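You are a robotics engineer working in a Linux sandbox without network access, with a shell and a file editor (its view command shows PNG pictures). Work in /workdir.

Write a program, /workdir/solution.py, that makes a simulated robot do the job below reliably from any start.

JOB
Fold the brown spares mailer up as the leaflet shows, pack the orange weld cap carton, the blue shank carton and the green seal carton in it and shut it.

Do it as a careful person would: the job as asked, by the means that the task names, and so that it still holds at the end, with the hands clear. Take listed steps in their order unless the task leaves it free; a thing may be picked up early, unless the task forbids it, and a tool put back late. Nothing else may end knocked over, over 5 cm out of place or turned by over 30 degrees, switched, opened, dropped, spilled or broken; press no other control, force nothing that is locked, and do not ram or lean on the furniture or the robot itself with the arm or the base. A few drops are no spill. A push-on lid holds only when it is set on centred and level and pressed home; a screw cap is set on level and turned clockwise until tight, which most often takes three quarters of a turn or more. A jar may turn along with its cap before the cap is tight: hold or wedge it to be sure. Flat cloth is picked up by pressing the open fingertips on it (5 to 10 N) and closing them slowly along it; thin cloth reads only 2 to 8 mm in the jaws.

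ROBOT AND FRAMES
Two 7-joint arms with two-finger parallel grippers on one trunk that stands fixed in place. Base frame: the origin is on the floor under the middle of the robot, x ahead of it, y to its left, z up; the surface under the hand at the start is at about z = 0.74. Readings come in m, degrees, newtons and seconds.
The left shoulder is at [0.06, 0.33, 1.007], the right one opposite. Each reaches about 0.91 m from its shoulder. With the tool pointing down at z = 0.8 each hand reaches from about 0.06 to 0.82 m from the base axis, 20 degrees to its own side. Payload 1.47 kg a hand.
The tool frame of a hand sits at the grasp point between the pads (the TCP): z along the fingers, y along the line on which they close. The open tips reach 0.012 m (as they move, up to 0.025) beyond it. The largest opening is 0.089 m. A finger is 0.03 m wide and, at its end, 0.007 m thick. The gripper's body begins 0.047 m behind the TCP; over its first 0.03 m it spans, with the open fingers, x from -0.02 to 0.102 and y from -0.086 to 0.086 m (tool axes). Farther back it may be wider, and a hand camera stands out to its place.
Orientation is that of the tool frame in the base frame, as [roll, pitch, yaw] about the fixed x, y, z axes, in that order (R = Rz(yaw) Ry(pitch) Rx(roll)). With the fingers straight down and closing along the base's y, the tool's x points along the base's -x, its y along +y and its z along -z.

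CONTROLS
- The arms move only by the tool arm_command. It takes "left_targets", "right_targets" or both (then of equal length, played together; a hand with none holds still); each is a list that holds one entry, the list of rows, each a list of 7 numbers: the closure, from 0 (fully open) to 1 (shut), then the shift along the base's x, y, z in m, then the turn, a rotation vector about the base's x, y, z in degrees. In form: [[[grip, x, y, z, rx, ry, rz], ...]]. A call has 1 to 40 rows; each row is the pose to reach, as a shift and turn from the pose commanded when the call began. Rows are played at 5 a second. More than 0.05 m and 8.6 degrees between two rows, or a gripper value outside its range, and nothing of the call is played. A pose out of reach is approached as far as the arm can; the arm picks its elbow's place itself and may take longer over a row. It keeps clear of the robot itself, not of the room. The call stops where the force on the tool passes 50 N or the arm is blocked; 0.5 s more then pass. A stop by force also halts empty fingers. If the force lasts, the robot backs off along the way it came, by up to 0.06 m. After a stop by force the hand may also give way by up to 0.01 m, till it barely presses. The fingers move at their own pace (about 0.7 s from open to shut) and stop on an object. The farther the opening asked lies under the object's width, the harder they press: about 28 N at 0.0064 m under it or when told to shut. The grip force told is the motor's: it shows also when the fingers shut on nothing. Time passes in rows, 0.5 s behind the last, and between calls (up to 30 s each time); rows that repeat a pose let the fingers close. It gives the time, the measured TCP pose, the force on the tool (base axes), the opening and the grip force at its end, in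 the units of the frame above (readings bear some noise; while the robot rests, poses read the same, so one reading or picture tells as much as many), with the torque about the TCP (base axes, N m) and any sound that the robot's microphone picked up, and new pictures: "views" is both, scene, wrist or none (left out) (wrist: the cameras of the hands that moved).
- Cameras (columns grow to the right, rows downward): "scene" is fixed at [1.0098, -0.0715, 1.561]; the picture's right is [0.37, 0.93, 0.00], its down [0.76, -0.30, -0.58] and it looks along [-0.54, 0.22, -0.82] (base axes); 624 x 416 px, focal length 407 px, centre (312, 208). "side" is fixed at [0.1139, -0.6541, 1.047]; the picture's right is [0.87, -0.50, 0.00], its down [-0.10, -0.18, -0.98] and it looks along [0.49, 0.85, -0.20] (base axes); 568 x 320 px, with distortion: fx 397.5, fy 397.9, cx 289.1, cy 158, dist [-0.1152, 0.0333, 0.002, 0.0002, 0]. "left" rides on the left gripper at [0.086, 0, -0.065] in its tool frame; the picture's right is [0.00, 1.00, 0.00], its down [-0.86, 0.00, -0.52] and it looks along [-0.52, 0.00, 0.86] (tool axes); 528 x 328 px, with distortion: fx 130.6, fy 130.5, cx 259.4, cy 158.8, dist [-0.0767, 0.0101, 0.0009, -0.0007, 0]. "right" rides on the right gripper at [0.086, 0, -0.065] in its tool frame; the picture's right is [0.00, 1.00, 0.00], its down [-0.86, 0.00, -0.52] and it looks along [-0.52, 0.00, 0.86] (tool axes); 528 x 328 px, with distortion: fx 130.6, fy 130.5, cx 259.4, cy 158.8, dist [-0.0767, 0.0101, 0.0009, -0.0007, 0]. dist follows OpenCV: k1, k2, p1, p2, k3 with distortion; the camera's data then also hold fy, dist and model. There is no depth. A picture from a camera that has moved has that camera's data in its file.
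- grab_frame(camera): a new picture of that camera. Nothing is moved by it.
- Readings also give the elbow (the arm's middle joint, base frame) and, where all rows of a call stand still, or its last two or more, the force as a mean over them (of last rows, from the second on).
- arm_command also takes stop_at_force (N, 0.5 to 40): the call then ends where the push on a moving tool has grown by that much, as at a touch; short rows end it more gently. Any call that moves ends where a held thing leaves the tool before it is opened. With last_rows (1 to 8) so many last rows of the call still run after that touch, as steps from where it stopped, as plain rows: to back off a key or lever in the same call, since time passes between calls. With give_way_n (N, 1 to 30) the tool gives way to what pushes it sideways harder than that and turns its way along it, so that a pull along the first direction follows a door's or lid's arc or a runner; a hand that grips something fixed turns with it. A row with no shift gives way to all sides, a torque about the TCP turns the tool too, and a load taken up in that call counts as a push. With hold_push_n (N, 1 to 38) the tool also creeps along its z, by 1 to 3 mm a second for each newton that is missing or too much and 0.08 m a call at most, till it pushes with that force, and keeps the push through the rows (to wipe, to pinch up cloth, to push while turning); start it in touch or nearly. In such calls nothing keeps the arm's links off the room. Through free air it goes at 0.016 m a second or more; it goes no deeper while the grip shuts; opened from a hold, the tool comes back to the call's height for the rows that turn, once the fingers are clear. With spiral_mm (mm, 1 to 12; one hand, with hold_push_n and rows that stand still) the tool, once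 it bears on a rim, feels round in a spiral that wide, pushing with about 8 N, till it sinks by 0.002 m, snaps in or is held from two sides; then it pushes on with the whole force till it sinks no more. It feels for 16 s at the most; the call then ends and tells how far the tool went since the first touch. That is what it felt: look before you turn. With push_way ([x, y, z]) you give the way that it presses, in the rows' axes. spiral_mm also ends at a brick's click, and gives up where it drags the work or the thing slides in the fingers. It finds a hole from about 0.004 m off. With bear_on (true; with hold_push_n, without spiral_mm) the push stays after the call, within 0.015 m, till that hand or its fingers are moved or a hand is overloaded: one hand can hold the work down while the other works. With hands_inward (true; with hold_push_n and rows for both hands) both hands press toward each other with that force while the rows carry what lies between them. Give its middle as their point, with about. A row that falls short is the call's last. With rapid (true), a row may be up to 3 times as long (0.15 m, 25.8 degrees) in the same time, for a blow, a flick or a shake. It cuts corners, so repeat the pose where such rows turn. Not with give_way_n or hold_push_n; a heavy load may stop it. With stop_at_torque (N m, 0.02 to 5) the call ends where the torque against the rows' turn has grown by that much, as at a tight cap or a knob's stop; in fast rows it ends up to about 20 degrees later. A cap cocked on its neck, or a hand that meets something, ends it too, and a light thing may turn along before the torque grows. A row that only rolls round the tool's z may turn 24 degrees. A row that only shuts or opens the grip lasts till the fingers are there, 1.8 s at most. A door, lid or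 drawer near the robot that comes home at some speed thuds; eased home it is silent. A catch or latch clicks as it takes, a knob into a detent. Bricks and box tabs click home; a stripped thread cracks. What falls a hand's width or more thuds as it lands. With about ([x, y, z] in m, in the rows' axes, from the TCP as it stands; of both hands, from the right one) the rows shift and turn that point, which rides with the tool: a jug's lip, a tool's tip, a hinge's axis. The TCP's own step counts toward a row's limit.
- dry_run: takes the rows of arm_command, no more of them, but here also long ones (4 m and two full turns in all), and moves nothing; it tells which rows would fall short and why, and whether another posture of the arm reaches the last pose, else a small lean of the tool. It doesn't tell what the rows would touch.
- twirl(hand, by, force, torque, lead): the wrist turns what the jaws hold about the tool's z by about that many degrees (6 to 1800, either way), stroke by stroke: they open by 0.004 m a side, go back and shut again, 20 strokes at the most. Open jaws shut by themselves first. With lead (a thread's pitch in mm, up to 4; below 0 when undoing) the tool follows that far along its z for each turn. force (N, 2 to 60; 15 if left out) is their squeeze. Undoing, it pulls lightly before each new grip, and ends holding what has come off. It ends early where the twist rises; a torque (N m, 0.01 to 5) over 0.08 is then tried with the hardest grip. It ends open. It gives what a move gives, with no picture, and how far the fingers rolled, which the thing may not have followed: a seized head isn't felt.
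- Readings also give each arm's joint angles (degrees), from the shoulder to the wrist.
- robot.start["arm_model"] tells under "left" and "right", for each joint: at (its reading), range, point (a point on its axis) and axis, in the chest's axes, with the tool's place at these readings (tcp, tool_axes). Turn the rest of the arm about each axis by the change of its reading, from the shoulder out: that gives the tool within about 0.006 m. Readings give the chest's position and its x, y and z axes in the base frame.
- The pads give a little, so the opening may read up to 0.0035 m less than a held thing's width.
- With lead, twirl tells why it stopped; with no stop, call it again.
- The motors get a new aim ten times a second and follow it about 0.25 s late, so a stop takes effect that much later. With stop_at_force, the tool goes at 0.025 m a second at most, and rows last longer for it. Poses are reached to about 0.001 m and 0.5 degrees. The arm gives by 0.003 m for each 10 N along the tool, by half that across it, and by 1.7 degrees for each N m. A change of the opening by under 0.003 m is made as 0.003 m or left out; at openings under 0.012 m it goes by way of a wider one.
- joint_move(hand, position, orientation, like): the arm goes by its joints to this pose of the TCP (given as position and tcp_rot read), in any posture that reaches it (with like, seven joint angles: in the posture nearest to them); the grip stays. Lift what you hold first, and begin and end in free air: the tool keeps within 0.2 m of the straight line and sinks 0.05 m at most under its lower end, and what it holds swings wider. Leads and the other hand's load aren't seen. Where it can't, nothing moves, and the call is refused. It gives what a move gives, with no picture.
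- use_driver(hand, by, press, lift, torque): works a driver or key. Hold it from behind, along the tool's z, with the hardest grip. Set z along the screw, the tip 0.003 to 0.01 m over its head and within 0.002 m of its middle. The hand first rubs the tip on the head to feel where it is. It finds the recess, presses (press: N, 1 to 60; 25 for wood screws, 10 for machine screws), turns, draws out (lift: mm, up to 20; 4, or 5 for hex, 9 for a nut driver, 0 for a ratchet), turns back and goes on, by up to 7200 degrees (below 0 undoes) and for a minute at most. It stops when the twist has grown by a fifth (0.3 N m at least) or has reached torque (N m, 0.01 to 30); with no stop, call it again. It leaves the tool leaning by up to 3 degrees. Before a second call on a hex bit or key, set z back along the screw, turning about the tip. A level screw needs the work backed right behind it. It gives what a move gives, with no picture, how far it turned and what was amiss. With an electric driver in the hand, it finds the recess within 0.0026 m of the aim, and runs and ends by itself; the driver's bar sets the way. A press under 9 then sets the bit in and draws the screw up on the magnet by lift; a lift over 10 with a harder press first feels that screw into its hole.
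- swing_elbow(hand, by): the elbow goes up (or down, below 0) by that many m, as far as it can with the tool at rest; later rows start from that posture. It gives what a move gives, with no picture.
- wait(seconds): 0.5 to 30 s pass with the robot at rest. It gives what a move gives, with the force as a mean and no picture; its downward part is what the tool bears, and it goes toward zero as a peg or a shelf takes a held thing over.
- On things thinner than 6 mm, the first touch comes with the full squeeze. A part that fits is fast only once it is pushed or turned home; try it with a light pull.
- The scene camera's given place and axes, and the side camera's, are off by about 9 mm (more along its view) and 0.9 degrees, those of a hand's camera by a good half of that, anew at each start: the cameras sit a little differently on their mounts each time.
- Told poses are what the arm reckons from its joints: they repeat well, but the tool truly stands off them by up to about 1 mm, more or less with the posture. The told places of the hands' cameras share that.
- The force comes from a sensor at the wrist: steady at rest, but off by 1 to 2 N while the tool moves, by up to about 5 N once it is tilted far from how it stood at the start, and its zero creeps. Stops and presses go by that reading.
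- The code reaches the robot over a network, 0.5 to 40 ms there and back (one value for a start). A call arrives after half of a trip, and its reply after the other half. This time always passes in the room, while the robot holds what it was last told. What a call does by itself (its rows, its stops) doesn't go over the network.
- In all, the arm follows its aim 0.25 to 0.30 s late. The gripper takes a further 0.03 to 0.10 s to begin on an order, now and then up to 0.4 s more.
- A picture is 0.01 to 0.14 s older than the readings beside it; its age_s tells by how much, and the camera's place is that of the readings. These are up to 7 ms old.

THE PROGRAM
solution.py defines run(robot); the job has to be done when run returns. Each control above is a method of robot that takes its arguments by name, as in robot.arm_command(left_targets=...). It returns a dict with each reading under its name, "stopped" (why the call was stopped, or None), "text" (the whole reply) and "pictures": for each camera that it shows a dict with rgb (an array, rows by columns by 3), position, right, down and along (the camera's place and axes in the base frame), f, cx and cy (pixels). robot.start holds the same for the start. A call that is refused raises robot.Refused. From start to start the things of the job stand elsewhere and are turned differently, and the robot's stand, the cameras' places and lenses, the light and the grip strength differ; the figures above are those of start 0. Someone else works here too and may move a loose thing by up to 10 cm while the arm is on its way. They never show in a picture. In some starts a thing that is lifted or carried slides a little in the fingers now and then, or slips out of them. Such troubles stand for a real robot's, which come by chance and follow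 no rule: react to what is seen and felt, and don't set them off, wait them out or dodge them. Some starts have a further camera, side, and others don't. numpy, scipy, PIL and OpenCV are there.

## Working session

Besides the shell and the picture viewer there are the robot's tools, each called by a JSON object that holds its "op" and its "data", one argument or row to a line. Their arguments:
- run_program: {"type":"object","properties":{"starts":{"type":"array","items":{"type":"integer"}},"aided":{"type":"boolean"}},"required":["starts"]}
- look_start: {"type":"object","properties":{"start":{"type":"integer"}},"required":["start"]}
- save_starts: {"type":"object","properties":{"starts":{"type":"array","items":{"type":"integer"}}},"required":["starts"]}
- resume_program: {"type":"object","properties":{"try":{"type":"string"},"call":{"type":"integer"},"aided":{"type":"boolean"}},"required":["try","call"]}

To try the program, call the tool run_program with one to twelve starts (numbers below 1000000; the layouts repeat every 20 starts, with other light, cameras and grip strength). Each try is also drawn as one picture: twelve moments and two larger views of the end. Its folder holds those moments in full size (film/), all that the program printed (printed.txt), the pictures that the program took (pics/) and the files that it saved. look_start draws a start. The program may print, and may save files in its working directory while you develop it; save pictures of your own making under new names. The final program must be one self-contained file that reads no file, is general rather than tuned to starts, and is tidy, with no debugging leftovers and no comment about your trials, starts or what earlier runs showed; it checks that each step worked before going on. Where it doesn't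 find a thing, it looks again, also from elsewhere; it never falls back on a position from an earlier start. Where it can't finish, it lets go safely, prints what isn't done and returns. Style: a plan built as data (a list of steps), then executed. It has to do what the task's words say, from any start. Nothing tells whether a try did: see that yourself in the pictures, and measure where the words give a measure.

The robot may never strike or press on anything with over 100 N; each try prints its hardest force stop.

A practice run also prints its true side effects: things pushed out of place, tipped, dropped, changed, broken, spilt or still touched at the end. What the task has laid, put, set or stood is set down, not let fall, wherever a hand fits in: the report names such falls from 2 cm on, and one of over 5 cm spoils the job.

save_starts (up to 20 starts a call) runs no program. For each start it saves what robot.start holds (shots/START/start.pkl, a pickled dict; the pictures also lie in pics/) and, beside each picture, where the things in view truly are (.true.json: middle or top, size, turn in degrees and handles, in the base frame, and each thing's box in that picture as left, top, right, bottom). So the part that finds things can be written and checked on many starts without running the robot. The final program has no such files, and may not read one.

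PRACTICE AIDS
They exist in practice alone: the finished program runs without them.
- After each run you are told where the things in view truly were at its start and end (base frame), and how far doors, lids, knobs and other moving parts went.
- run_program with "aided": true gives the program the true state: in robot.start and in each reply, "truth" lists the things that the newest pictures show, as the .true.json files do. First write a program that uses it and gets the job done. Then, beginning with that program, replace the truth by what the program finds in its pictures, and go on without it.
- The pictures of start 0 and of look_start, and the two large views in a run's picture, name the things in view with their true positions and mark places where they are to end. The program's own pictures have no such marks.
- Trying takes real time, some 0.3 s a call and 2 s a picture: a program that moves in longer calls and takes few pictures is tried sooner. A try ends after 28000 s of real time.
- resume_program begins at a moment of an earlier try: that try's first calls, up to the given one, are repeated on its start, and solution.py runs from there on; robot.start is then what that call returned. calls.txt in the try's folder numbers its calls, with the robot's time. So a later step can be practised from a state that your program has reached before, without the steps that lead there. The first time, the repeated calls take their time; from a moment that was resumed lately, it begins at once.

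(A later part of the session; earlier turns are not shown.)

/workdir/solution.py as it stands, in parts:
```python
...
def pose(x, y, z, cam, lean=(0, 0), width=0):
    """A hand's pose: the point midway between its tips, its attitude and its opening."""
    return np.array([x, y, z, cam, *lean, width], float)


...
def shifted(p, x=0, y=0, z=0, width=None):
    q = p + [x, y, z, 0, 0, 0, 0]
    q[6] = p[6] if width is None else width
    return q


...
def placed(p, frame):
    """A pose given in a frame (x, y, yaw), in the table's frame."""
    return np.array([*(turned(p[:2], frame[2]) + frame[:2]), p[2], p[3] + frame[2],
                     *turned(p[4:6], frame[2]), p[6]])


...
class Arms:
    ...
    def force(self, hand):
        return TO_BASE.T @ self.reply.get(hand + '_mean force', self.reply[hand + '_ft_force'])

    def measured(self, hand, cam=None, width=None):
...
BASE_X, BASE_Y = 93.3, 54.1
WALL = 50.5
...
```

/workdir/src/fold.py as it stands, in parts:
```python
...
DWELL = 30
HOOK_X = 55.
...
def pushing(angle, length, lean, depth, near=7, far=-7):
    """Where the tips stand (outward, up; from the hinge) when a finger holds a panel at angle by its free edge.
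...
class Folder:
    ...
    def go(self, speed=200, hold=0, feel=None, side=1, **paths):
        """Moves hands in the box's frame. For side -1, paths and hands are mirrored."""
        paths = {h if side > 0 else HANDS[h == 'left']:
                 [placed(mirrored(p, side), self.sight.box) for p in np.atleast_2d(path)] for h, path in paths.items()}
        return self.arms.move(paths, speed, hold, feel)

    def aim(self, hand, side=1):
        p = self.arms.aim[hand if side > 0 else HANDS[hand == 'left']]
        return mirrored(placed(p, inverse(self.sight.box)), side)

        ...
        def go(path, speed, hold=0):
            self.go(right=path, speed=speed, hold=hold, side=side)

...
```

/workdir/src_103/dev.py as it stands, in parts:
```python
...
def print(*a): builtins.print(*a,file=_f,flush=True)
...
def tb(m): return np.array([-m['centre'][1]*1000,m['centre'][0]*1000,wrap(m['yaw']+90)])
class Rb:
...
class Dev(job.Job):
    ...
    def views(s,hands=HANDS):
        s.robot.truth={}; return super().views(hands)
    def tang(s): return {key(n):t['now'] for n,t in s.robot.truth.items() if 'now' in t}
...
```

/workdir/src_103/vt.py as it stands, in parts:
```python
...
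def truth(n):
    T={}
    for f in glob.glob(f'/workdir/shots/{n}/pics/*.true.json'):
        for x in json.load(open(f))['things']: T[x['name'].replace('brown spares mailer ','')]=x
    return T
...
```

{"op": "resume_program", "data": {
  "try": "110_start108",
  "call": 78,
  "aided": true
}}

```text
start 108: the program ran to its end; ended at 194 s after 43 calls; force stops 0; side effects: spares mailer is still touched; spares mailer front is still touched; picture: runs/111_start108/film.png
truly, at the start (base frame, m): brown spares mailer middle [0.339, 0.031, 0.741], turned -106.0 degrees; orange weld cap carton middle [0.26, 0.4, 0.753], turned 61.0 degrees; brown spares mailer inside top [0.343, 0.03, 0.743], turned -106.0 degrees; blue shank carton middle [0.33, -0.254, 0.753], turned 153.0 degrees; green seal carton middle [0.405, 0.382, 0.75], turned 154.0 degrees; red hose coupler middle [0.38, 0.61, 0.748], turned 0.0 degrees; brown spares mailer right back ear middle [0.382, -0.1, 0.741], turned to 0.0 degrees (shut 90.0, open 0.0); brown spares mailer right outer wall middle [0.306, -0.083, 0.741], turned to -0.0 degrees (shut 90.0, open 0.0); brown spares mailer right lid wing middle [0.463, -0.11, 0.741], turned to 0.0 degrees (shut 90.0, open 0.0); brown spares mailer back wall middle [0.415, 0.009, 0.741], turned to -0.0 degrees (shut 90.0, open 0.0); brown spares mailer right wall top middle [0.297, -0.111, 0.741], turned to 0.0 degrees (shut 90.0, open 0.0); brown spares mailer right inner wall middle [0.289, -0.138, 0.741], turned to 0.0 degrees (shut 90.0, open 0.0); brown spares mailer lid middle [0.49, -0.013, 0.741], turned to -0.0 degrees (shut 90.0, open 0.0); blue hose coupler middle [0.31, 0.61, 0.748], turned 0.0 degrees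; brown spares mailer right front ear middle [0.232, -0.056, 0.741], turned to -0.0 degrees (shut 90.0, open 0.0); brown spares mailer left inner wall middle [0.388, 0.2, 0.741], turned to 0.0 degrees (shut 90.0, open 0.0)
truly, at the end (base frame, m): brown spares mailer middle [0.291, 0.02, 0.741], turned -88.0 degrees; orange weld cap carton middle [0.26, 0.4, 0.753], turned 61.0 degrees; brown spares mailer inside top [0.295, 0.02, 0.743], turned -88.0 degrees; blue shank carton middle [0.332, -0.28, 0.753], turned -180.0 degrees; green seal carton middle [0.405, 0.382, 0.75], turned 154.0 degrees; brown spares mailer front wall middle [0.258, 0.019, 0.756], turned to 145.0 degrees (shut 90.0, open 0.0); brown spares mailer right front ear middle [0.256, -0.093, 0.763], turned to -22.3 degrees (shut 90.0, open 0.0); brown spares mailer back wall middle [0.366, 0.023, 0.756], turned to 35.5 degrees (shut 90.0, open 0.0); brown spares mailer left outer wall middle [0.286, 0.139, 0.742], turned to 0.1 degrees (shut 90.0, open 0.0); brown spares mailer right outer wall middle [0.296, -0.099, 0.742], turned to 0.0 degrees (shut 90.0, open 0.0); brown spares mailer left front ear middle [0.247, 0.13, 0.763], turned to -22.3 degrees (shut 90.0, open 0.0); brown spares mailer left back ear middle [0.36, 0.136, 0.756], turned to 0.2 degrees (shut 90.0, open 0.0); brown spares mailer right wall top middle [0.297, -0.128, 0.742], turned to 0.0 degrees (shut 90.0, open 0.0); brown spares mailer left wall top middle [0.285, 0.168, 0.742], turned to 0.0 degrees (shut 90.0, open 0.0); brown spares mailer right back ear middle [0.369, -0.09, 0.756], turned to 0.0 degrees (shut 90.0, open 0.0); brown spares mailer lid middle [0.429, 0.025, 0.802], turned to 0.4 degrees (shut 90.0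, open 0.0)
truly, parts that move: brown spares mailer right back ear turns from 90 (shut) to 0 (open) degrees: 0 at the start, 0 to 0 on the way, 0 at the end; brown spares mailer right outer wall turns from 90 (shut) to 0 (open) degrees: -0 at the start, -0 to 1 on the way, 0 at the end; brown spares mailer right lid wing turns from 90 (shut) to 0 (open) degrees: 0 at the start, 0 to 0 on the way, 0 at the end; brown spares mailer back wall turns from 90 (shut) to 0 (open) degrees: -0 at the start, -0 to 85.8 on the way, 35.5 at the end; brown spares mailer right wall top turns from 90 (shut) to 0 (open) degrees: 0 at the start, 0 to 0 on the way, 0 at the end; brown spares mailer right inner wall turns from 90 (shut) to 0 (open) degrees: 0 at the start, 0 to 0 on the way, 0 at the end; brown spares mailer lid turns from 90 (shut) to 0 (open) degrees: -0 at the start, -0 to 0.5 on the way, 0.4 at the end; brown spares mailer right front ear turns from 90 (shut) to 0 (open) degrees: -0 at the start, -22.3 to -0 on the way, -22.3 at the end
```

```bash
cd /workdir; ./B; cat $(ls -d runs/* | tail -1)/log.txt | sed 's/  */ /g'
```

```text
1382 lines, longest 120
==3 stand_fron @78
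[81] q=0.78 [-20 291 1] front=5
[89] q=0.87 [-21 286 0] front=10
[101] pre d[0.8 5. 2.1] t0 front=44.6 R e[-0.3 0.2 -0.2] F[ 0.1 -0.3 -0.1] L F[-2.5 2.7 19.7] q[ 19 -11 61 162 -37 23 25]
[103] 0 d[0.8 5. 2.1] t0 front=44.6 R e[ 0.4 0.6 -0.3] F[ 0.4 -0.7 -0.1] L F[-2.4 2.6 19.7] q[ 17 -10 60 161 -40 23 25]
[105] 1 d[0.8 5. 2.1] t0 front=49.8 R e[ 0.1 -0. -0. ] F[ 0.4 -1.4 0. ] L F[-2.6 2.6 19.8] q[ 20 -12 57 162 -36 23 21]
[107] 2 d[0.8 5. 2.1] t0 front=60.3 R e[0.1 0.4 0.2] F[ 0.6 -2.6 0.8] L F[-2.6 2.8 19.7] q[ 21 -13 55 162 -34 23 18]
[109] 3 d[0.8 5. 2.1] t0 front=72.2 R e[ 0.2 -0. -0.2] F[-0.5 -2.7 -1.3] L F[-2.5 2.9 19.5] q[ 21 -13 53 162 -33 23 15]
[111] 4 d[0.8 5. 2.1] t0 front=82.7 R e[ 0.3 -1. -0.1] F[-1.1 -3.6 -0.6] L F[-2.5 2.8 19.5] q[ 20 -13 52 161 -35 22 14]
[113] 5 d[0.8 5. 2.1] t0 front=95.0 R e[-0.2 -0.5 0.1] F[-1.1 -4.1 0.3] L F[-2.6 3. 18.9] q[ 17 -12 52 161 -38 22 15]
[115] 6 d[0.8 5. 2.1] t0 front=107.4 R e[-0.2 0. 0.9] F[ 0.2 -3.2 2.6] L F[-2.8 3.1 19.2] q[ 13 -10 54 160 -42 21 17]
[117] 7 d[0.8 5. 2.1] t0 front=126.6 R e[-0.7 0.3 1.6] F[-0.8 -3.1 5. ] L F[-2.5 2.4 20. ] q[ 8 -6 56 158 -52 22 23]
[119] 8 d[0.8 5. 2.1] t0 front=140.7 R e[-0.8 0.9 5.5] F[ 6.1 -5.1 20.1] L F[-2.7 2.9 19.6] q[ 5 -2 57 156 -61 23 30]
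[121] 9 d[0.8 5. 2.1] t0 front=145.0 R e[-0.9 1.1 5.6] F[ 6.5 -5.4 21.7] L F[-2.5 3. 19.6] q[ 5 -1 57 156 -63 24 31]
```

```bash
cd /workdir; cat > src/front.py <<'E'
from dev import *
from fold import *
import dev
def main(robot,fast,slow,split):
    j=Dev(Rb(robot,0)); j.robot.what=''; A=j.arms; A.top=741.1; j.edge=188.
    def pushed(angle, reach, depth=0):
        out, up = pushing(angle, reach, 25, depth)
        return pose(HOOK_X, -BASE_Y - out, up, 180, (0, -25))
    over = [pushed(a, WALL, 12) for a in (40, 50, 60, 75, 90, 105, 120)] + [pushed(140, 38), pushed(160, 35), pushed(166,35)]
    p=shifted(over[0],y=-12); m=A.measured('right',180,0)
    j.sight.box=np.array([*(m-p)[:2],0]); A.aim={'right':placed(p,j.sight.box),'left':A.measured('left',90)}
    def say(lab):
        j.views(['right']); m=j.robot.truth.get('brown spares mailer')
        dev.print(lab,tb(m),j.tang().get('front'),'e',(A.measured('right')-A.aim['right'])[:3],A.force('right'),A.force('left'),np.int32(A.reply['right_joint angles']))
    dev.print(j.sight.box)
    try:
        if split: j.go(right=over[:split],speed=fast); say('mid')
        j.go(right=over[split:],speed=slow,hold=DWELL)
    except Trouble as e: dev.print(A.reply['text'][:700])
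    say('end')
E
F(){ printf "import sys; sys.path.insert(0,'/workdir/src')\nimport front\ndef run(robot): front.main(robot,$1)\n" > solution.py; }; F 60,60,0
```

```text
(no output)
```

{"op": "resume_program", "data": {
  "try": "110_start108",
  "call": 100,
  "aided": true
}}

```text
start 108: the program ran to its end; ended at 195 s after 3 calls; force stops 0; side effects: spares mailer is still touched; spares mailer front is still touched; picture: runs/112_start108/film.png
truly, at the start (base frame, m): brown spares mailer middle [0.339, 0.031, 0.741], turned -106.0 degrees; orange weld cap carton middle [0.26, 0.4, 0.753], turned 61.0 degrees; brown spares mailer inside top [0.343, 0.03, 0.743], turned -106.0 degrees; blue shank carton middle [0.33, -0.254, 0.753], turned 153.0 degrees; green seal carton middle [0.405, 0.382, 0.75], turned 154.0 degrees; red hose coupler middle [0.38, 0.61, 0.748], turned 0.0 degrees; brown spares mailer right back ear middle [0.382, -0.1, 0.741], turned to 0.0 degrees (shut 90.0, open 0.0); brown spares mailer right outer wall middle [0.306, -0.083, 0.741], turned to -0.0 degrees (shut 90.0, open 0.0); brown spares mailer right lid wing middle [0.463, -0.11, 0.741], turned to 0.0 degrees (shut 90.0, open 0.0); brown spares mailer back wall middle [0.415, 0.009, 0.741], turned to -0.0 degrees (shut 90.0, open 0.0); brown spares mailer right wall top middle [0.297, -0.111, 0.741], turned to 0.0 degrees (shut 90.0, open 0.0); brown spares mailer right inner wall middle [0.289, -0.138, 0.741], turned to 0.0 degrees (shut 90.0, open 0.0); brown spares mailer lid middle [0.49, -0.013, 0.741], turned to -0.0 degrees (shut 90.0, open 0.0); blue hose coupler middle [0.31, 0.61, 0.748], turned 0.0 degrees; brown spares mailer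 right front ear middle [0.232, -0.056, 0.741], turned to -0.0 degrees (shut 90.0, open 0.0); brown spares mailer left inner wall middle [0.388, 0.2, 0.741], turned to 0.0 degrees (shut 90.0, open 0.0)
truly, at the end (base frame, m): brown spares mailer middle [0.292, 0.02, 0.741], turned -87.0 degrees; orange weld cap carton middle [0.26, 0.4, 0.753], turned 61.0 degrees; brown spares mailer inside top [0.296, 0.02, 0.743], turned -87.0 degrees; blue shank carton middle [0.332, -0.28, 0.753], turned -180.0 degrees; green seal carton middle [0.405, 0.382, 0.75], turned 154.0 degrees; brown spares mailer front wall middle [0.26, 0.018, 0.755], turned to 146.7 degrees (shut 90.0, open 0.0); brown spares mailer right front ear middle [0.258, -0.093, 0.764], turned to -27.9 degrees (shut 90.0, open 0.0); brown spares mailer back wall middle [0.367, 0.023, 0.756], turned to 35.5 degrees (shut 90.0, open 0.0); brown spares mailer left outer wall middle [0.287, 0.139, 0.741], turned to 0.0 degrees (shut 90.0, open 0.0); brown spares mailer right outer wall middle [0.298, -0.099, 0.741], turned to 0.0 degrees (shut 90.0, open 0.0); brown spares mailer left front ear middle [0.247, 0.128, 0.764], turned to -27.9 degrees (shut 90.0, open 0.0); brown spares mailer left back ear middle [0.361, 0.136, 0.756], turned to 0.2 degrees (shut 90.0, open 0.0); brown spares mailer right wall top middle [0.299, -0.128, 0.742], turned to 0.0 degrees (shut 90.0, open 0.0); brown spares mailer left wall top middle [0.286, 0.167, 0.742], turned to 0.0 degrees (shut 90.0, open 0.0); brown spares mailer lid middle [0.43, 0.026, 0.802], turned to 0.4 degrees (shut 90.0, open 0.0); brown spares mailer right back ear middle [0.371, -0.09, 0.756], turned to 0.0 degrees (shut 90.0, open 0.0)
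truly, parts that move: brown spares mailer right back ear turns from 90 (shut) to 0 (open) degrees: 0 at the start, 0 to 0 on the way, 0 at the end; brown spares mailer right outer wall turns from 90 (shut) to 0 (open) degrees: -0 at the start, -0 to 0.9 on the way, 0 at the end; brown spares mailer right lid wing turns from 90 (shut) to 0 (open) degrees: 0 at the start, 0 to 0 on the way, 0 at the end; brown spares mailer back wall turns from 90 (shut) to 0 (open) degrees: -0 at the start, -0 to 35.6 on the way, 35.5 at the end; brown spares mailer right wall top turns from 90 (shut) to 0 (open) degrees: 0 at the start, 0 to 0 on the way, 0 at the end; brown spares mailer right inner wall turns from 90 (shut) to 0 (open) degrees: 0 at the start, 0 to 0 on the way, 0 at the end; brown spares mailer lid turns from 90 (shut) to 0 (open) degrees: -0 at the start, -0 to 0.5 on the way, 0.4 at the end; brown spares mailer right front ear turns from 90 (shut) to 0 (open) degrees: -0 at the start, -27.9 to -0 on the way, -27.9 at the end
```

```bash
cd /workdir; cat $(ls -d runs/* | tail -1)/log.txt | sed 's/  */ /g'; F(){ printf "import sys; sys.path.insert(0,'/workdir/src')\nimport front\ndef run(robot): front.main(robot,$1)\n" > solution.py; }; F 60,15,7
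```

```text
[-19.9 286.4 0. ]
end [-20. 292. 3.] 146.7 e [-1.2 -1. 2.4] [ 8. -7.4 18.9] [-2.7 3. 19.7] [-10 0 72 156 -64 25 32]
```

{"op": "resume_program", "data": {
  "try": "110_start108",
  "call": 100,
  "aided": true
}}

```text
start 108: the program ran to its end; ended at 196 s after 4 calls; force stops 0; side effects: spares mailer is still touched; spares mailer front is still touched; picture: runs/113_start108/film.png
truly, at the start (base frame, m): brown spares mailer middle [0.339, 0.031, 0.741], turned -106.0 degrees; orange weld cap carton middle [0.26, 0.4, 0.753], turned 61.0 degrees; brown spares mailer inside top [0.343, 0.03, 0.743], turned -106.0 degrees; blue shank carton middle [0.33, -0.254, 0.753], turned 153.0 degrees; green seal carton middle [0.405, 0.382, 0.75], turned 154.0 degrees; red hose coupler middle [0.38, 0.61, 0.748], turned 0.0 degrees; brown spares mailer right back ear middle [0.382, -0.1, 0.741], turned to 0.0 degrees (shut 90.0, open 0.0); brown spares mailer right outer wall middle [0.306, -0.083, 0.741], turned to -0.0 degrees (shut 90.0, open 0.0); brown spares mailer right lid wing middle [0.463, -0.11, 0.741], turned to 0.0 degrees (shut 90.0, open 0.0); brown spares mailer back wall middle [0.415, 0.009, 0.741], turned to -0.0 degrees (shut 90.0, open 0.0); brown spares mailer right wall top middle [0.297, -0.111, 0.741], turned to 0.0 degrees (shut 90.0, open 0.0); brown spares mailer right inner wall middle [0.289, -0.138, 0.741], turned to 0.0 degrees (shut 90.0, open 0.0); brown spares mailer lid middle [0.49, -0.013, 0.741], turned to -0.0 degrees (shut 90.0, open 0.0); blue hose coupler middle [0.31, 0.61, 0.748], turned 0.0 degrees; brown spares mailer right front ear middle [0.232, -0.056, 0.741], turned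 to -0.0 degrees (shut 90.0, open 0.0); brown spares mailer left inner wall middle [0.388, 0.2, 0.741], turned to 0.0 degrees (shut 90.0, open 0.0)
truly, at the end (base frame, m): brown spares mailer middle [0.292, 0.02, 0.741], turned -87.0 degrees; orange weld cap carton middle [0.26, 0.4, 0.753], turned 61.0 degrees; brown spares mailer inside top [0.296, 0.02, 0.743], turned -87.0 degrees; blue shank carton middle [0.332, -0.28, 0.753], turned -180.0 degrees; green seal carton middle [0.405, 0.382, 0.75], turned 154.0 degrees; brown spares mailer front wall middle [0.26, 0.018, 0.755], turned to 147.3 degrees (shut 90.0, open 0.0); brown spares mailer right front ear middle [0.258, -0.092, 0.764], turned to -30.0 degrees (shut 90.0, open 0.0); brown spares mailer back wall middle [0.367, 0.023, 0.756], turned to 35.5 degrees (shut 90.0, open 0.0); brown spares mailer left outer wall middle [0.287, 0.139, 0.742], turned to 0.2 degrees (shut 90.0, open 0.0); brown spares mailer right outer wall middle [0.298, -0.099, 0.742], turned to 0.1 degrees (shut 90.0, open 0.0); brown spares mailer left front ear middle [0.247, 0.128, 0.764], turned to -30.0 degrees (shut 90.0, open 0.0); brown spares mailer left back ear middle [0.361, 0.136, 0.756], turned to 0.2 degrees (shut 90.0, open 0.0); brown spares mailer left wall top middle [0.285, 0.167, 0.742], turned to 0.0 degrees (shut 90.0, open 0.0); brown spares mailer right wall top middle [0.299, -0.128, 0.742], turned to 0.0 degrees (shut 90.0, open 0.0); brown spares mailer right back ear middle [0.371, -0.09, 0.756], turned to 0.0 degrees (shut 90.0, open 0.0); brown spares mailer lid middle [0.43, 0.026, 0.802], turned to 0.4 degrees (shut 90.0, open 0.0)
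truly, parts that move: brown spares mailer right back ear turns from 90 (shut) to 0 (open) degrees: 0 at the start, 0 to 0 on the way, 0 at the end; brown spares mailer right outer wall turns from 90 (shut) to 0 (open) degrees: -0 at the start, -0 to 0.3 on the way, 0.1 at the end; brown spares mailer right lid wing turns from 90 (shut) to 0 (open) degrees: 0 at the start, 0 to 0 on the way, 0 at the end; brown spares mailer back wall turns from 90 (shut) to 0 (open) degrees: -0 at the start, -0 to 35.5 on the way, 35.5 at the end; brown spares mailer right wall top turns from 90 (shut) to 0 (open) degrees: 0 at the start, 0 to 0 on the way, 0 at the end; brown spares mailer right inner wall turns from 90 (shut) to 0 (open) degrees: 0 at the start, 0 to 0 on the way, 0 at the end; brown spares mailer lid turns from 90 (shut) to 0 (open) degrees: -0 at the start, -0 to 0.4 on the way, 0.4 at the end; brown spares mailer right front ear turns from 90 (shut) to 0 (open) degrees: -0 at the start, -30 to -0 on the way, -30 at the end
```

```bash
cd /workdir; ./B; cat $(ls -d runs/* | tail -1)/log.txt | sed 's/  */ /g'
```

```text
1382 lines, longest 120
[-19.9 286.4 0. ]
mid [-20. 292. 3.] 105.4 e [-2.9 2. 5.7] [ 3.8 -0.8 15.9] [-2.9 2.6 20.3] [ 8 -13 60 160 -36 19 12]
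end [-20. 292. 3.] 147.3 e [-2.6 1. 3.7] [ 6.4 -4.6 22.1] [-2.7 3. 19.5] [-14 0 77 156 -65 25 33]
```

```bash
cd /workdir; ls; cat B; cat D; cat L; wc -l src/*.py; cat src/fold.py
```

```text
B
D
L
X
Y
Z
geo.py
mont.py
pics
rect.py
runs
shots
sol_094.py
sol_101.py
sol_103.py
solution.py
src
src_049
src_053
src_073
src_082
src_093
src_101
src_103
start0
top.py
v
#!/usr/bin/env python3
"""builds solution.py from src/"""
import re,sys
parts=[open(f'/workdir/src/{n}.py').read() for n in ('motion','blank','sight','fold','job')]
body=[]
for p in parts:
    L=[l for l in p.split('\n') if not re.match(r'(from|import) \S+',l) and not re.match(r'\s*self\.(note|looked|spotted)\(',l) and 'self.miss, self.matches' not in l]
    body.append('\n'.join(L).strip('\n'))
head=open('/workdir/src/head.txt').read()
src=head+'\n\n\n'.join(body)+'\n'
compile(src,'solution.py','exec')
open(sys.argv[1] if len(sys.argv)>1 else '/workdir/solution.py','w').write(src)
print(src.count('\n'),'lines, longest',max(map(len,src.split('\n'))))
#!/bin/bash
# D "args of dev.main"
printf "import sys; sys.path.insert(0,'/workdir/src')\nimport dev\ndef run(robot): dev.main(robot,$1)\n" > /workdir/solution.py
#!/bin/bash
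# L [count] [grep -v pattern]
for d in $(ls -d /workdir/runs/* | tail -${1:-1}); do echo; echo "#### $(basename $d)"; sed 's/  */ /g; s/\[ /[/g; s/ \]/]/g; s/ $//' $d/log.txt | grep -Ev "${2:-XXXX}" | awk '{ if ($0 ~ /^==/ || length($0)>70) printf "\n%s", $0; else printf " %s", $0 }'; done; echo
    49 src/blank.py
    66 src/clear.py
    27 src/cstat.py
    21 src/ctest.py
    81 src/dev.py
    81 src/ex.py
     7 src/ex_body.py
    84 src/fake.py
   367 src/fold.py
    20 src/front.py
   514 src/job.py
   145 src/lab.py
    12 src/mkhist.py
   196 src/motion.py
    18 src/obs.py
     8 src/ov.py
    13 src/probe.py
    20 src/probe2.py
    23 src/reach.py
   282 src/sight.py
    11 src/t1.py
    36 src/t2.py
    22 src/t3.py
     9 src/t4.py
    55 src/t5.py
     6 src/t6.py
    29 src/vt.py
  2202 total
from sight import *

DWELL = 30
HOOK_X = 55.
STAND_Y = 160.


def pushing(angle, length, lean, depth, near=7, far=-7):
    """Where the tips stand (outward, up; from the hinge) when a finger holds a panel at angle by its free edge.

    The hand leans outward by lean. The finger's two faces are near and far ahead of the hand's middle,
    and it reaches depth past the edge."""
    along, normal = cos_sin(angle), cos_sin(angle - 90)
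    shank, ahead = cos_sin(90 - lean), cos_sin(180 - lean)
    tip = length * along + CARD / 2 * normal - depth * (shank if angle < 90 - lean else along)
    return tip + normal * max(0, (near - far) * normal @ ahead) - near * ahead + [0, HINGE_Z]


def girth(cam, lean, direction):
    """How far the shut finger tips stand out from their middle in a direction."""
    return np.abs(direction @ attitude(cam, lean)[:2, :2]) @ [15, 7]


def astride(x, z, width):
    """The pose with a finger on either side of the right wall."""
    return pose(x, -8, z, 270, (0, -5), width)


class Folder:
    """The hands' work on the card, written in the mailer's own frame."""

    def __init__(self, robot):
        self.robot, self.arms, self.sight = robot, Arms(robot), Sight()
        self.edge = None

    @property
    def cramped(self):
        """Whether only a steep finger fits between the table's edge and the robot's stand."""
        return self.edge < STAND_Y + 62

    def go(self, speed=200, hold=0, feel=None, side=1, **paths):
        """Moves hands in the box's frame. For side -1, paths and hands are mirrored."""
        paths = {h if side > 0 else HANDS[h == 'left']:
                 [placed(mirrored(p, side), self.sight.box) for p in np.atleast_2d(path)] for h, path in paths.items()}
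        return self.arms.move(paths, speed, hold, feel)

    def aim(self, hand, side=1):
        p = self.arms.aim[hand if side > 0 else HANDS[hand == 'left']]
        return mirrored(placed(p, inverse(self.sight.box)), side)

    def rise(self, hand, z, side=1):
        p = self.aim(hand, side)
        return shifted(p, z=max(0, z - p[2]))

    def stand_by(self, left, right, side=1):
        """Brings the hands to either side of the box, with their cameras toward these azimuths."""
        for hand in HANDS:
            if abs(self.arms.reply[hand + '_joint angles'][2]) > 60:
                p = self.arms.aim[hand]
                high = pose(-270 if hand == 'left' else 270, self.sight.box[1], 260, p[3], width=p[6])
                self.arms.move({hand: [shifted(p, z=max(0, 110 - p[2])), shifted(high, z=-130), high]})
                self.arms.swing(hand, high)
        paths = {}
        for hand, x, cam in zip(HANDS[::side], (-250, 250), (left, right)):
            p, end = self.arms.aim[hand], placed(mirrored(pose(x, 0, 110, cam), side), self.sight.box)
            paths[hand] = [shifted(p, z=max(0, 110 - p[2])), untwisted(hand, pose(*end[:3], p[3], width=p[6])), end]
        self.arms.move(paths)
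        self.arms.take_stock()

    def hold_down(self, p, side=1):
        """Presses the left hand (mirrored: the right) on the card with its tips, till it bears firmly."""
        hand = HANDS[side < 0]
        inward = placed(mirrored(pose(-330, 60, 0, 0), side), inverse(self.sight.box))[:2] * [side, 1] - p[:2]
        self.go(left=shifted(p, z=25), side=side)
        self.go(left=shifted(p, z=4), speed=40, hold=2, side=side)
        unloaded = self.arms.force(hand)[2]
        for depth in (4, 7.5, 11):
            self.go(left=shifted(p, *.32 * depth * inward / np.hypot(*inward), -depth), speed=30, hold=2, side=side)
            if self.arms.force(hand)[2] > unloaded + 20:
                break

    def hold_chain(self, side):
        self.hold_down(standing(-172, 0, CARD, 180, (-12, 0), 80), side)

    def bearing(self, angle, hinge, length):
        """The pose in which the nearer finger bears the free edge of the card, turned up by angle about y = hinge."""
        risen = length * np.radians(angle)
        steep, wide = (self.cramped * np.interp(risen, span, [1, 0]) for span in ([3, 24], [24, 42]))
        lean, width, depth = 35 - 20 * steep, 30 + 36 * wide, np.interp(angle, [30, 90], [16, 11]) - 3 * steep
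        out, up = pushing(angle, length, lean, depth, -width / 2, -width / 2 - 7)
        return pose(HOOK_X, hinge - out + 2.5 * steep, up, 180, (0, -lean), width)

    def way_under(self):
        """The way from above to under the edge that overhangs the table."""
        narrow, roomy = [(-12, 50), (-11, 11), (-5.7, 10.3), (-2.5, 0), (0, 0)], [(-22, 50), (-18, -2), (0, -1)]
        return [shifted(self.bearing(0, -BASE_Y, WALL), y=y, z=z) for y, z in (narrow if self.cramped else roomy)]

    def hook_under(self, holder):
        """The left hand holds the card down, the right gets a finger under the front wall's edge."""
        way = self.way_under()
        self.stand_by(90, 180)
        self.go(left=shifted(holder, z=70), right=[pose(150, -60, 90, 180), way[0]])
        self.hold_down(holder)
        self.go(right=way[1:], speed=15 if self.cramped else 60)
        self.note('hooked')

    def crease_back(self):
        """Holds the back wall down and tips the base up by its overhanging front edge."""
        def tipped(*angles):
            return [self.bearing(a, BASE_Y, 2 * BASE_Y + WALL) for a in angles]

        holder = standing(-30, 73, CARD, 90, (0, 28), OPEN)
        self.hook_under(holder)
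        self.go(right=tipped(*range(0, 17, 2)), speed=30)
        self.note('lifted')
        self.go(right=tipped(*range(20, 89, 4)), speed=100)
        self.note('tipped')
        self.go(right=tipped(*range(84, 35, -6)))
        self.go(left=[shifted(holder, z=30), pose(-30, 85, 120, 90, (0, 5), OPEN)])
        self.note('holder off')
        self.go(right=tipped(32, 26, 20), speed=100)
        self.go(right=tipped(*range(16, 0, -2)) + self.way_under()[-2::-1], speed=40)

    def stand_front(self):
        """Holds the base down, lifts the front wall by its edge and folds it over, so that it springs back upright."""
        def raised(*angles):
            return [self.bearing(a, -BASE_Y, WALL) for a in angles]

        def pushed(angle, reach, depth=0):
            out, up = pushing(angle, reach, 25, depth)
            return pose(HOOK_X, -BASE_Y - out, up, 180, (0, -25))

        self.hook_under(standing(-36, 17, CARD, 90, (0, -4), OPEN))
        self.go(right=raised(*range(0, 106, 5)), speed=30)
        self.note('raised')
        back = raised(85, 70, 55, 48)
        self.go(right=back + [shifted(back[-1], y=-25, z=25)])
        over = [pushed(a, WALL, 12) for a in (40, 50, 60, 75, 90, 105, 120)] + [pushed(140, 38), pushed(160, 35)]
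        self.go(right=[shifted(over[0], y=-25, z=15), shifted(over[0], y=-12)], hold=2)
        self.go(right=over + [pushed(166, 35)], speed=60, hold=DWELL)
        self.note('pressed')
        self.go(right=over[:2:-1] + [shifted(over[3], y=-15, z=30), pose(130, -90, 130, 180)], speed=120)
        self.go(left=self.rise('left', 130))

    def stand_back(self):
        """Holds a side panel down and folds the lid and back wall over, so that they spring back upright."""
        def pushed(angle, reach):
            out, up = reach * cos_sin(angle) + CARD / 2 * cos_sin(angle - 90)
            far = np.interp(reach, [60, 176], [0, 1])
            return pose(80 * far - 40, BASE_Y + out + 7, HINGE_Z + up - (24 if angle <= 90 else 0), 0,
                        (15 * far, 10 - 10 * far))

        self.stand_by(180, 0)
        self.hold_chain(1)
        up = [pushed(a, 200) for a in range(30, 91, 10)]
        over = [pushed(a, 176) for a in (100, 110, 122)] + [pushed(126, 110), pushed(124, 46), pushed(145, 42)]
        self.go(right=[shifted(up[0], x=120, y=12, z=60), shifted(up[0], y=12, z=60), shifted(up[0], y=12)])
        self.go(right=up + over, speed=150)
        self.go(right=pushed(168, 38), speed=40, hold=DWELL)
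        self.note('pressed')
        self.go(right=over[::-1] + up[:-4:-1] + [shifted(up[-3], y=10, z=45), shifted(up[-3], x=170, y=10, z=45)])
        self.go(left=self.rise('left', 70), right=pose(210, 0, 70, 0))

    def square_up(self):
        """Pushes the box away from the edge by its front wall, which also sets it straight."""
        def both(y, z):
            return dict(left=pose(-68, y, z, 180, (-5, 0)), right=pose(68, y, z, 0, (5, 0)))

        self.stand_by(180, 0)
        self.go(**both(-86, 85))
        self.go(**both(-86, 14), speed=60)
        self.sight.box = np.array([self.sight.box[0], max(self.sight.box[1] + 14, self.edge + 98, 400), 0])
        self.go(**both(-69, 14), speed=50)
        self.go(**both(-86, 85))

    def fold_ears(self, side):
        """Holds the far side panel down and folds the two ears over, keeping clear of the lid's wing."""
        def pushed(end, angle, cam, lean):
            along, normal = cos_sin(angle) * [1, -end], cos_sin(angle - 90) * [1, -end]
            spot = np.interp(angle, [0, 90], [41, 34]) * along + (girth(cam, lean, normal) + CARD / 2) * normal
            return pose(*spot + [EAR_X, end * (BASE_Y + 3)], 24, cam, lean)

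        angles = range(0, 145, 12)
        back = [pushed(1, a, 8, (34, np.interp(a, [0, 110], [0, -28]))) for a in angles]
        front = [pushed(-1, a, 25, (4, -4)) for a in angles]
        self.stand_by(180, 8, side)
        self.hold_chain(side)
        for path, y in ((back, 34), (front, -38)):
            self.go(right=[shifted(path[0], x=70, y=y, z=55), shifted(path[0], x=60, y=y, z=10)], side=side)
            self.go(right=[shifted(path[0], y=y)] + path, speed=70, hold=DWELL, side=side)
            self.note('pressed')
            away = [shifted(path[4], x=50, z=20), shifted(path[4], x=70, z=60)]
            self.go(right=path[:3:-1] + away, speed=120, side=side)
        self.go(left=self.rise('left', 90, side), side=side)

    def roll_side(self, side):
        """Grips the far side, rolls a side panel over its ears and locks it."""
        grip = pose(-EAR_X, 0, 18, -90, (0, -8))
        angles = self.sight.angles
        curled = angles.get(('outer', side), 0) > 20 and angles['top', side] + angles['inner', side] > 45
        self.stand_by(-90, 270 if curled else 200, side)
        self.go(left=shifted(grip, z=60, width=34), side=side)
        self.go(left=shifted(grip, width=34), speed=50, side=side)
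        self.go(left=grip, hold=3, side=side)
        self.go(left=shifted(grip, z=-10), speed=20, hold=2, side=side)
        (self.close_side if curled else self.raise_side)(grip, side)
        self.ease_holder(side)
        self.go(right=[astride(78, 45, 36), astride(78, 22, 36)], speed=40, hold=10, side=side)
        self.ease_holder(side)
        self.lock_side(side)
        self.go(left=shifted(self.aim('left', side), width=34), hold=2, side=side)
        self.go(left=self.rise('left', 80, side), side=side)

    def ease_holder(self, side):
        """Leaves only a light press on the far side: more would tip the front and back walls into the way."""
        rise = np.clip((self.arms.force(HANDS[side < 0])[2] - 1.5) / 1.9, -2, 12)
        self.go(left=shifted(self.aim('left', side), z=rise), speed=20, hold=1, side=side)

    def raise_side(self, grip, side):
        """Lifts the box to get a finger under the flat side panel, and folds that up and over."""
        def pushed(hinge, length, angle, lean, cam):
            half = girth(cam, (0, 0), [1, 0])
            out, up = np.add(hinge, pushing(angle, length, lean, 14, half, -half))
            return pose(out, -8, up, cam, (lean, 0))

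        start = pushed((BASE_X, 0), 106.7, 18, 38, 200)
        self.go(right=shifted(start, x=35, z=70), side=side)
        self.go(left=shifted(grip, z=10) + [0, 0, 0, 0, -6, 0, 0], right=shifted(start, x=35), speed=50, side=side)
        self.go(right=start, speed=80, side=side)
        self.go(left=shifted(grip, z=-6), speed=50, side=side)
        up = [pushed((BASE_X, 0), 106.7, a, np.interp(a, [40, 85], [38, 5]), np.interp(a, [55, 95], [200, 270]))
              for a in range(20, 96, 5)]
        self.go(right=up, speed=90, side=side)
        self.go(right=shifted(self.aim('right', side), x=20, width=40), speed=25, hold=1, side=side)
        self.go(right=[shifted(pushed((BASE_X - 3, 53), 50, a, 0, 270), x=20, width=40) for a in range(105, 166, 15)],
                speed=70, side=side)

    def close_side(self, grip, side):
        """Pushes a side panel that has sprung half open upright with one finger, while the other reaches over it."""
        def pushed(angle, width):
            out, up = pushing(angle, 53, 25, 14, -width / 2, -width / 2 - 7)
            return pose(BASE_X + out, -8, up, 270, (25, -5), width)

        self.go(left=shifted(grip, z=-6), right=shifted(pushed(35, 80), x=15, z=70), side=side)
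        self.go(right=[shifted(pushed(35, 80), x=15)] + [pushed(a, 80) for a in range(35, 91, 5)], speed=50, side=side)
        self.go(right=pushed(90, 46), speed=12, hold=1, side=side)

    def lock_side(self, side):
        """Pinches the inner wall upright, strokes it down till its tabs are in their slots, and presses it home."""
        def go(path, speed, hold=0):
            self.go(right=path, speed=speed, hold=hold, side=side)

        hand, home = HANDS[side > 0], self.arms.clicks + 2
        for _ in range(4):
            go(astride(83, 13, 26), 20)
            go([astride(89, 19, 14), astride(89.5, 22, 5)], 8, 5)
            self.note('pinch')
            if self.arms.width(hand) > 11.5:
                continue
            go(astride(89.5, 22, 2), 10, 2)
            for z in (10, 4, 0, -3, -6, -8):
                if self.arms.clicks < home and self.arms.force(hand)[2] < 37 and self.arms.measured(hand)[2] > 5:
                    go(astride(89.5, z, 2), 10, 4 if z > 0 else 14)
            self.note('stroked')
            z = self.arms.measured(hand)[2]
            go(astride(89.5, z, 2), 20, 1)
            go([astride(89.5, z, 22), astride(89.5, z + 6, 22)], 20, 2)
            go(astride(89.5, z + 6, 16), 20, 3)
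            self.note('stays')
            if self.arms.reply[hand + '_grip_force'] < .8:
                break
        else:
            raise Trouble('the inner wall does not stay upright')
        go([astride(90, 66, 30), astride(89, 66, 0)], 80, 2)
        for x in (89, 86.5):
            go(astride(x, 58, 0), 40)
            for z in (42, 38):
                go(astride(x, z, 0), 15, 3)
                self.note('top')
                if self.arms.force(hand)[2] > 32:
                    break
        go(astride(86.5, 70, 0), 100)

    def fold_tuck(self):
        """Grips the lid by its left wing and folds the tuck flap over."""
        def pushed(angle):
            lean = np.interp(angle, [60, 150], [0, -28])
            out, up = pushing(90 + angle, 44, lean, 12)
            return pose(15, BASE_Y + out, TUCK_Y - BASE_Y + up, 180, (0, lean))

        grip = pose(-72, BASE_Y, 97, 180, (-50, 0))
        outside = shifted(grip, x=-70, z=58, width=44)
        path = [pushed(a) for a in np.linspace(0, 150, 12)]
        self.stand_by(180, 180)
        self.go(left=outside, right=[pose(250, 0, 240, 180), shifted(path[0], y=25, z=50)])
        self.go(left=shifted(grip, width=44), right=shifted(path[0], y=25), speed=60)
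        self.go(left=grip, hold=3)
        self.note('pinched')
        self.go(right=path, speed=60, hold=DWELL)
        self.note('pressed')
        self.go(right=path[:5:-1] + [shifted(path[6], y=-10, z=60)], speed=100)
        self.go(left=shifted(grip, width=44), hold=2)
        self.go(left=outside, right=pose(250, 0, 220, 180), speed=120)

    def fold_wing(self, side):
        """Grips the front wall and folds a wing over, low down and under the tuck flap."""
        def pushed(angle):
            along, normal = cos_sin(-angle), cos_sin(90 - angle)
            cam, lean = -15, (np.interp(angle, [0, 100], [28, 45]), np.interp(angle, [20, 130], [12, -20]))
            spot = 28 * along + (girth(cam, lean, normal) + CARD / 2) * normal
            return pose(*spot + [WING_X, BASE_Y], 87, cam, lean)

        grip = pose(-50, -BASE_Y, 30, 180, (-18, -8))
        above = shifted(grip, x=-10, y=-5, z=40, width=26)
        path = [pushed(a) for a in np.linspace(0, 163, 12)]
        self.stand_by(180, -15, side)
        self.go(left=above, right=[shifted(path[0], x=90, y=20), shifted(path[0], x=45, y=20)], side=side)
        self.go(left=shifted(grip, width=26), right=shifted(path[0], y=20), speed=50, side=side)
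        self.go(left=grip, hold=3, side=side)
        self.go(right=path[:5], speed=60, side=side)
        self.note('half')
        self.go(right=path[5:], speed=60, hold=DWELL, side=side)
        self.note('pressed')
        self.go(right=path[:4:-1] + [shifted(path[5], x=70)], speed=100, side=side)
        self.go(left=shifted(grip, width=26), hold=2, side=side)
        self.go(left=above, side=side)

    def shut(self):
        """One hand presses the box down. Of the other, one finger lowers the lid and one steers the tuck flap in."""
        def outside(lid, reach, tuck=0, beyond=0):
            return ([BASE_Y, LID_Y - BASE_Y + HINGE_Z] + reach * cos_sin(90 + lid)
                    + beyond * cos_sin(90 + lid + tuck) + CARD / 2 * cos_sin(lid + tuck))

        def lowering(lid, lean, width, reach=63):
            return pose(15, *outside(lid, reach) - width / 2 * cos_sin(lean), 180, (0, -lean), width)

        def steering(lid, tuck):
            span = outside(lid, 63) - outside(lid, TUCK_Y - LID_Y, tuck, 27)
            return lowering(lid, np.degrees(np.arctan2(span[1], span[0])), np.hypot(*span))

        holder = pose(100.5, 0, 50, 0, (30, 0), 72)
        start = self.sight.angles['lid']
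        swing = [lowering(a, np.interp(a, [0, 60], [-18, -4]), 84, np.interp(a, [0, 60], [82, 63]))
                 for a in range(int(np.clip(start - 10, 0, 60)), 61, 6)]
        self.stand_by(180, 0)
        self.go(left=[pose(-250, 0, 200, 180), shifted(swing[0], y=14, z=70)],
                right=[shifted(holder, x=50, z=40), shifted(holder, x=4, z=15)])
        self.go(left=shifted(swing[0], y=14), right=shifted(holder, z=3), speed=60)
        self.go(right=shifted(holder, x=-2, z=-9), speed=20, hold=1)
        self.note('held', ('left', 'right'))
        unloaded = self.arms.force('left')
        self.go(left=swing, speed=60)
        self.note('lid', ('left',))
        if np.linalg.norm(self.arms.force('left') - unloaded) > 8:
            raise Trouble('the lid is stuck')
        if start < 74:
            self.go(left=[steering(60, a) for a in range(60, 113, 4)], speed=20, hold=3)
            self.note('vee', ('left',))
            self.go(left=[steering(a, 112) for a in (64, 68, 71)], speed=20, hold=1)
            self.note('in', ('left',))
            lean, width = -self.aim('left')[5], self.aim('left')[6]
            self.go(left=[lowering(71 + i * .7, lean - i, width + 3.5 * i) for i in range(1, 12)], speed=20)
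            self.note('free', ('left',))
        self.go(left=[lowering(a, 3, self.aim('left')[6]) for a in (82, 86, 90, 96)], speed=20, hold=5)
        self.note('down', ('left',))
        self.go(left=self.rise('left', 120), speed=60)
        self.go(right=[shifted(holder, z=5), shifted(holder, x=50, z=60)], speed=60)
```

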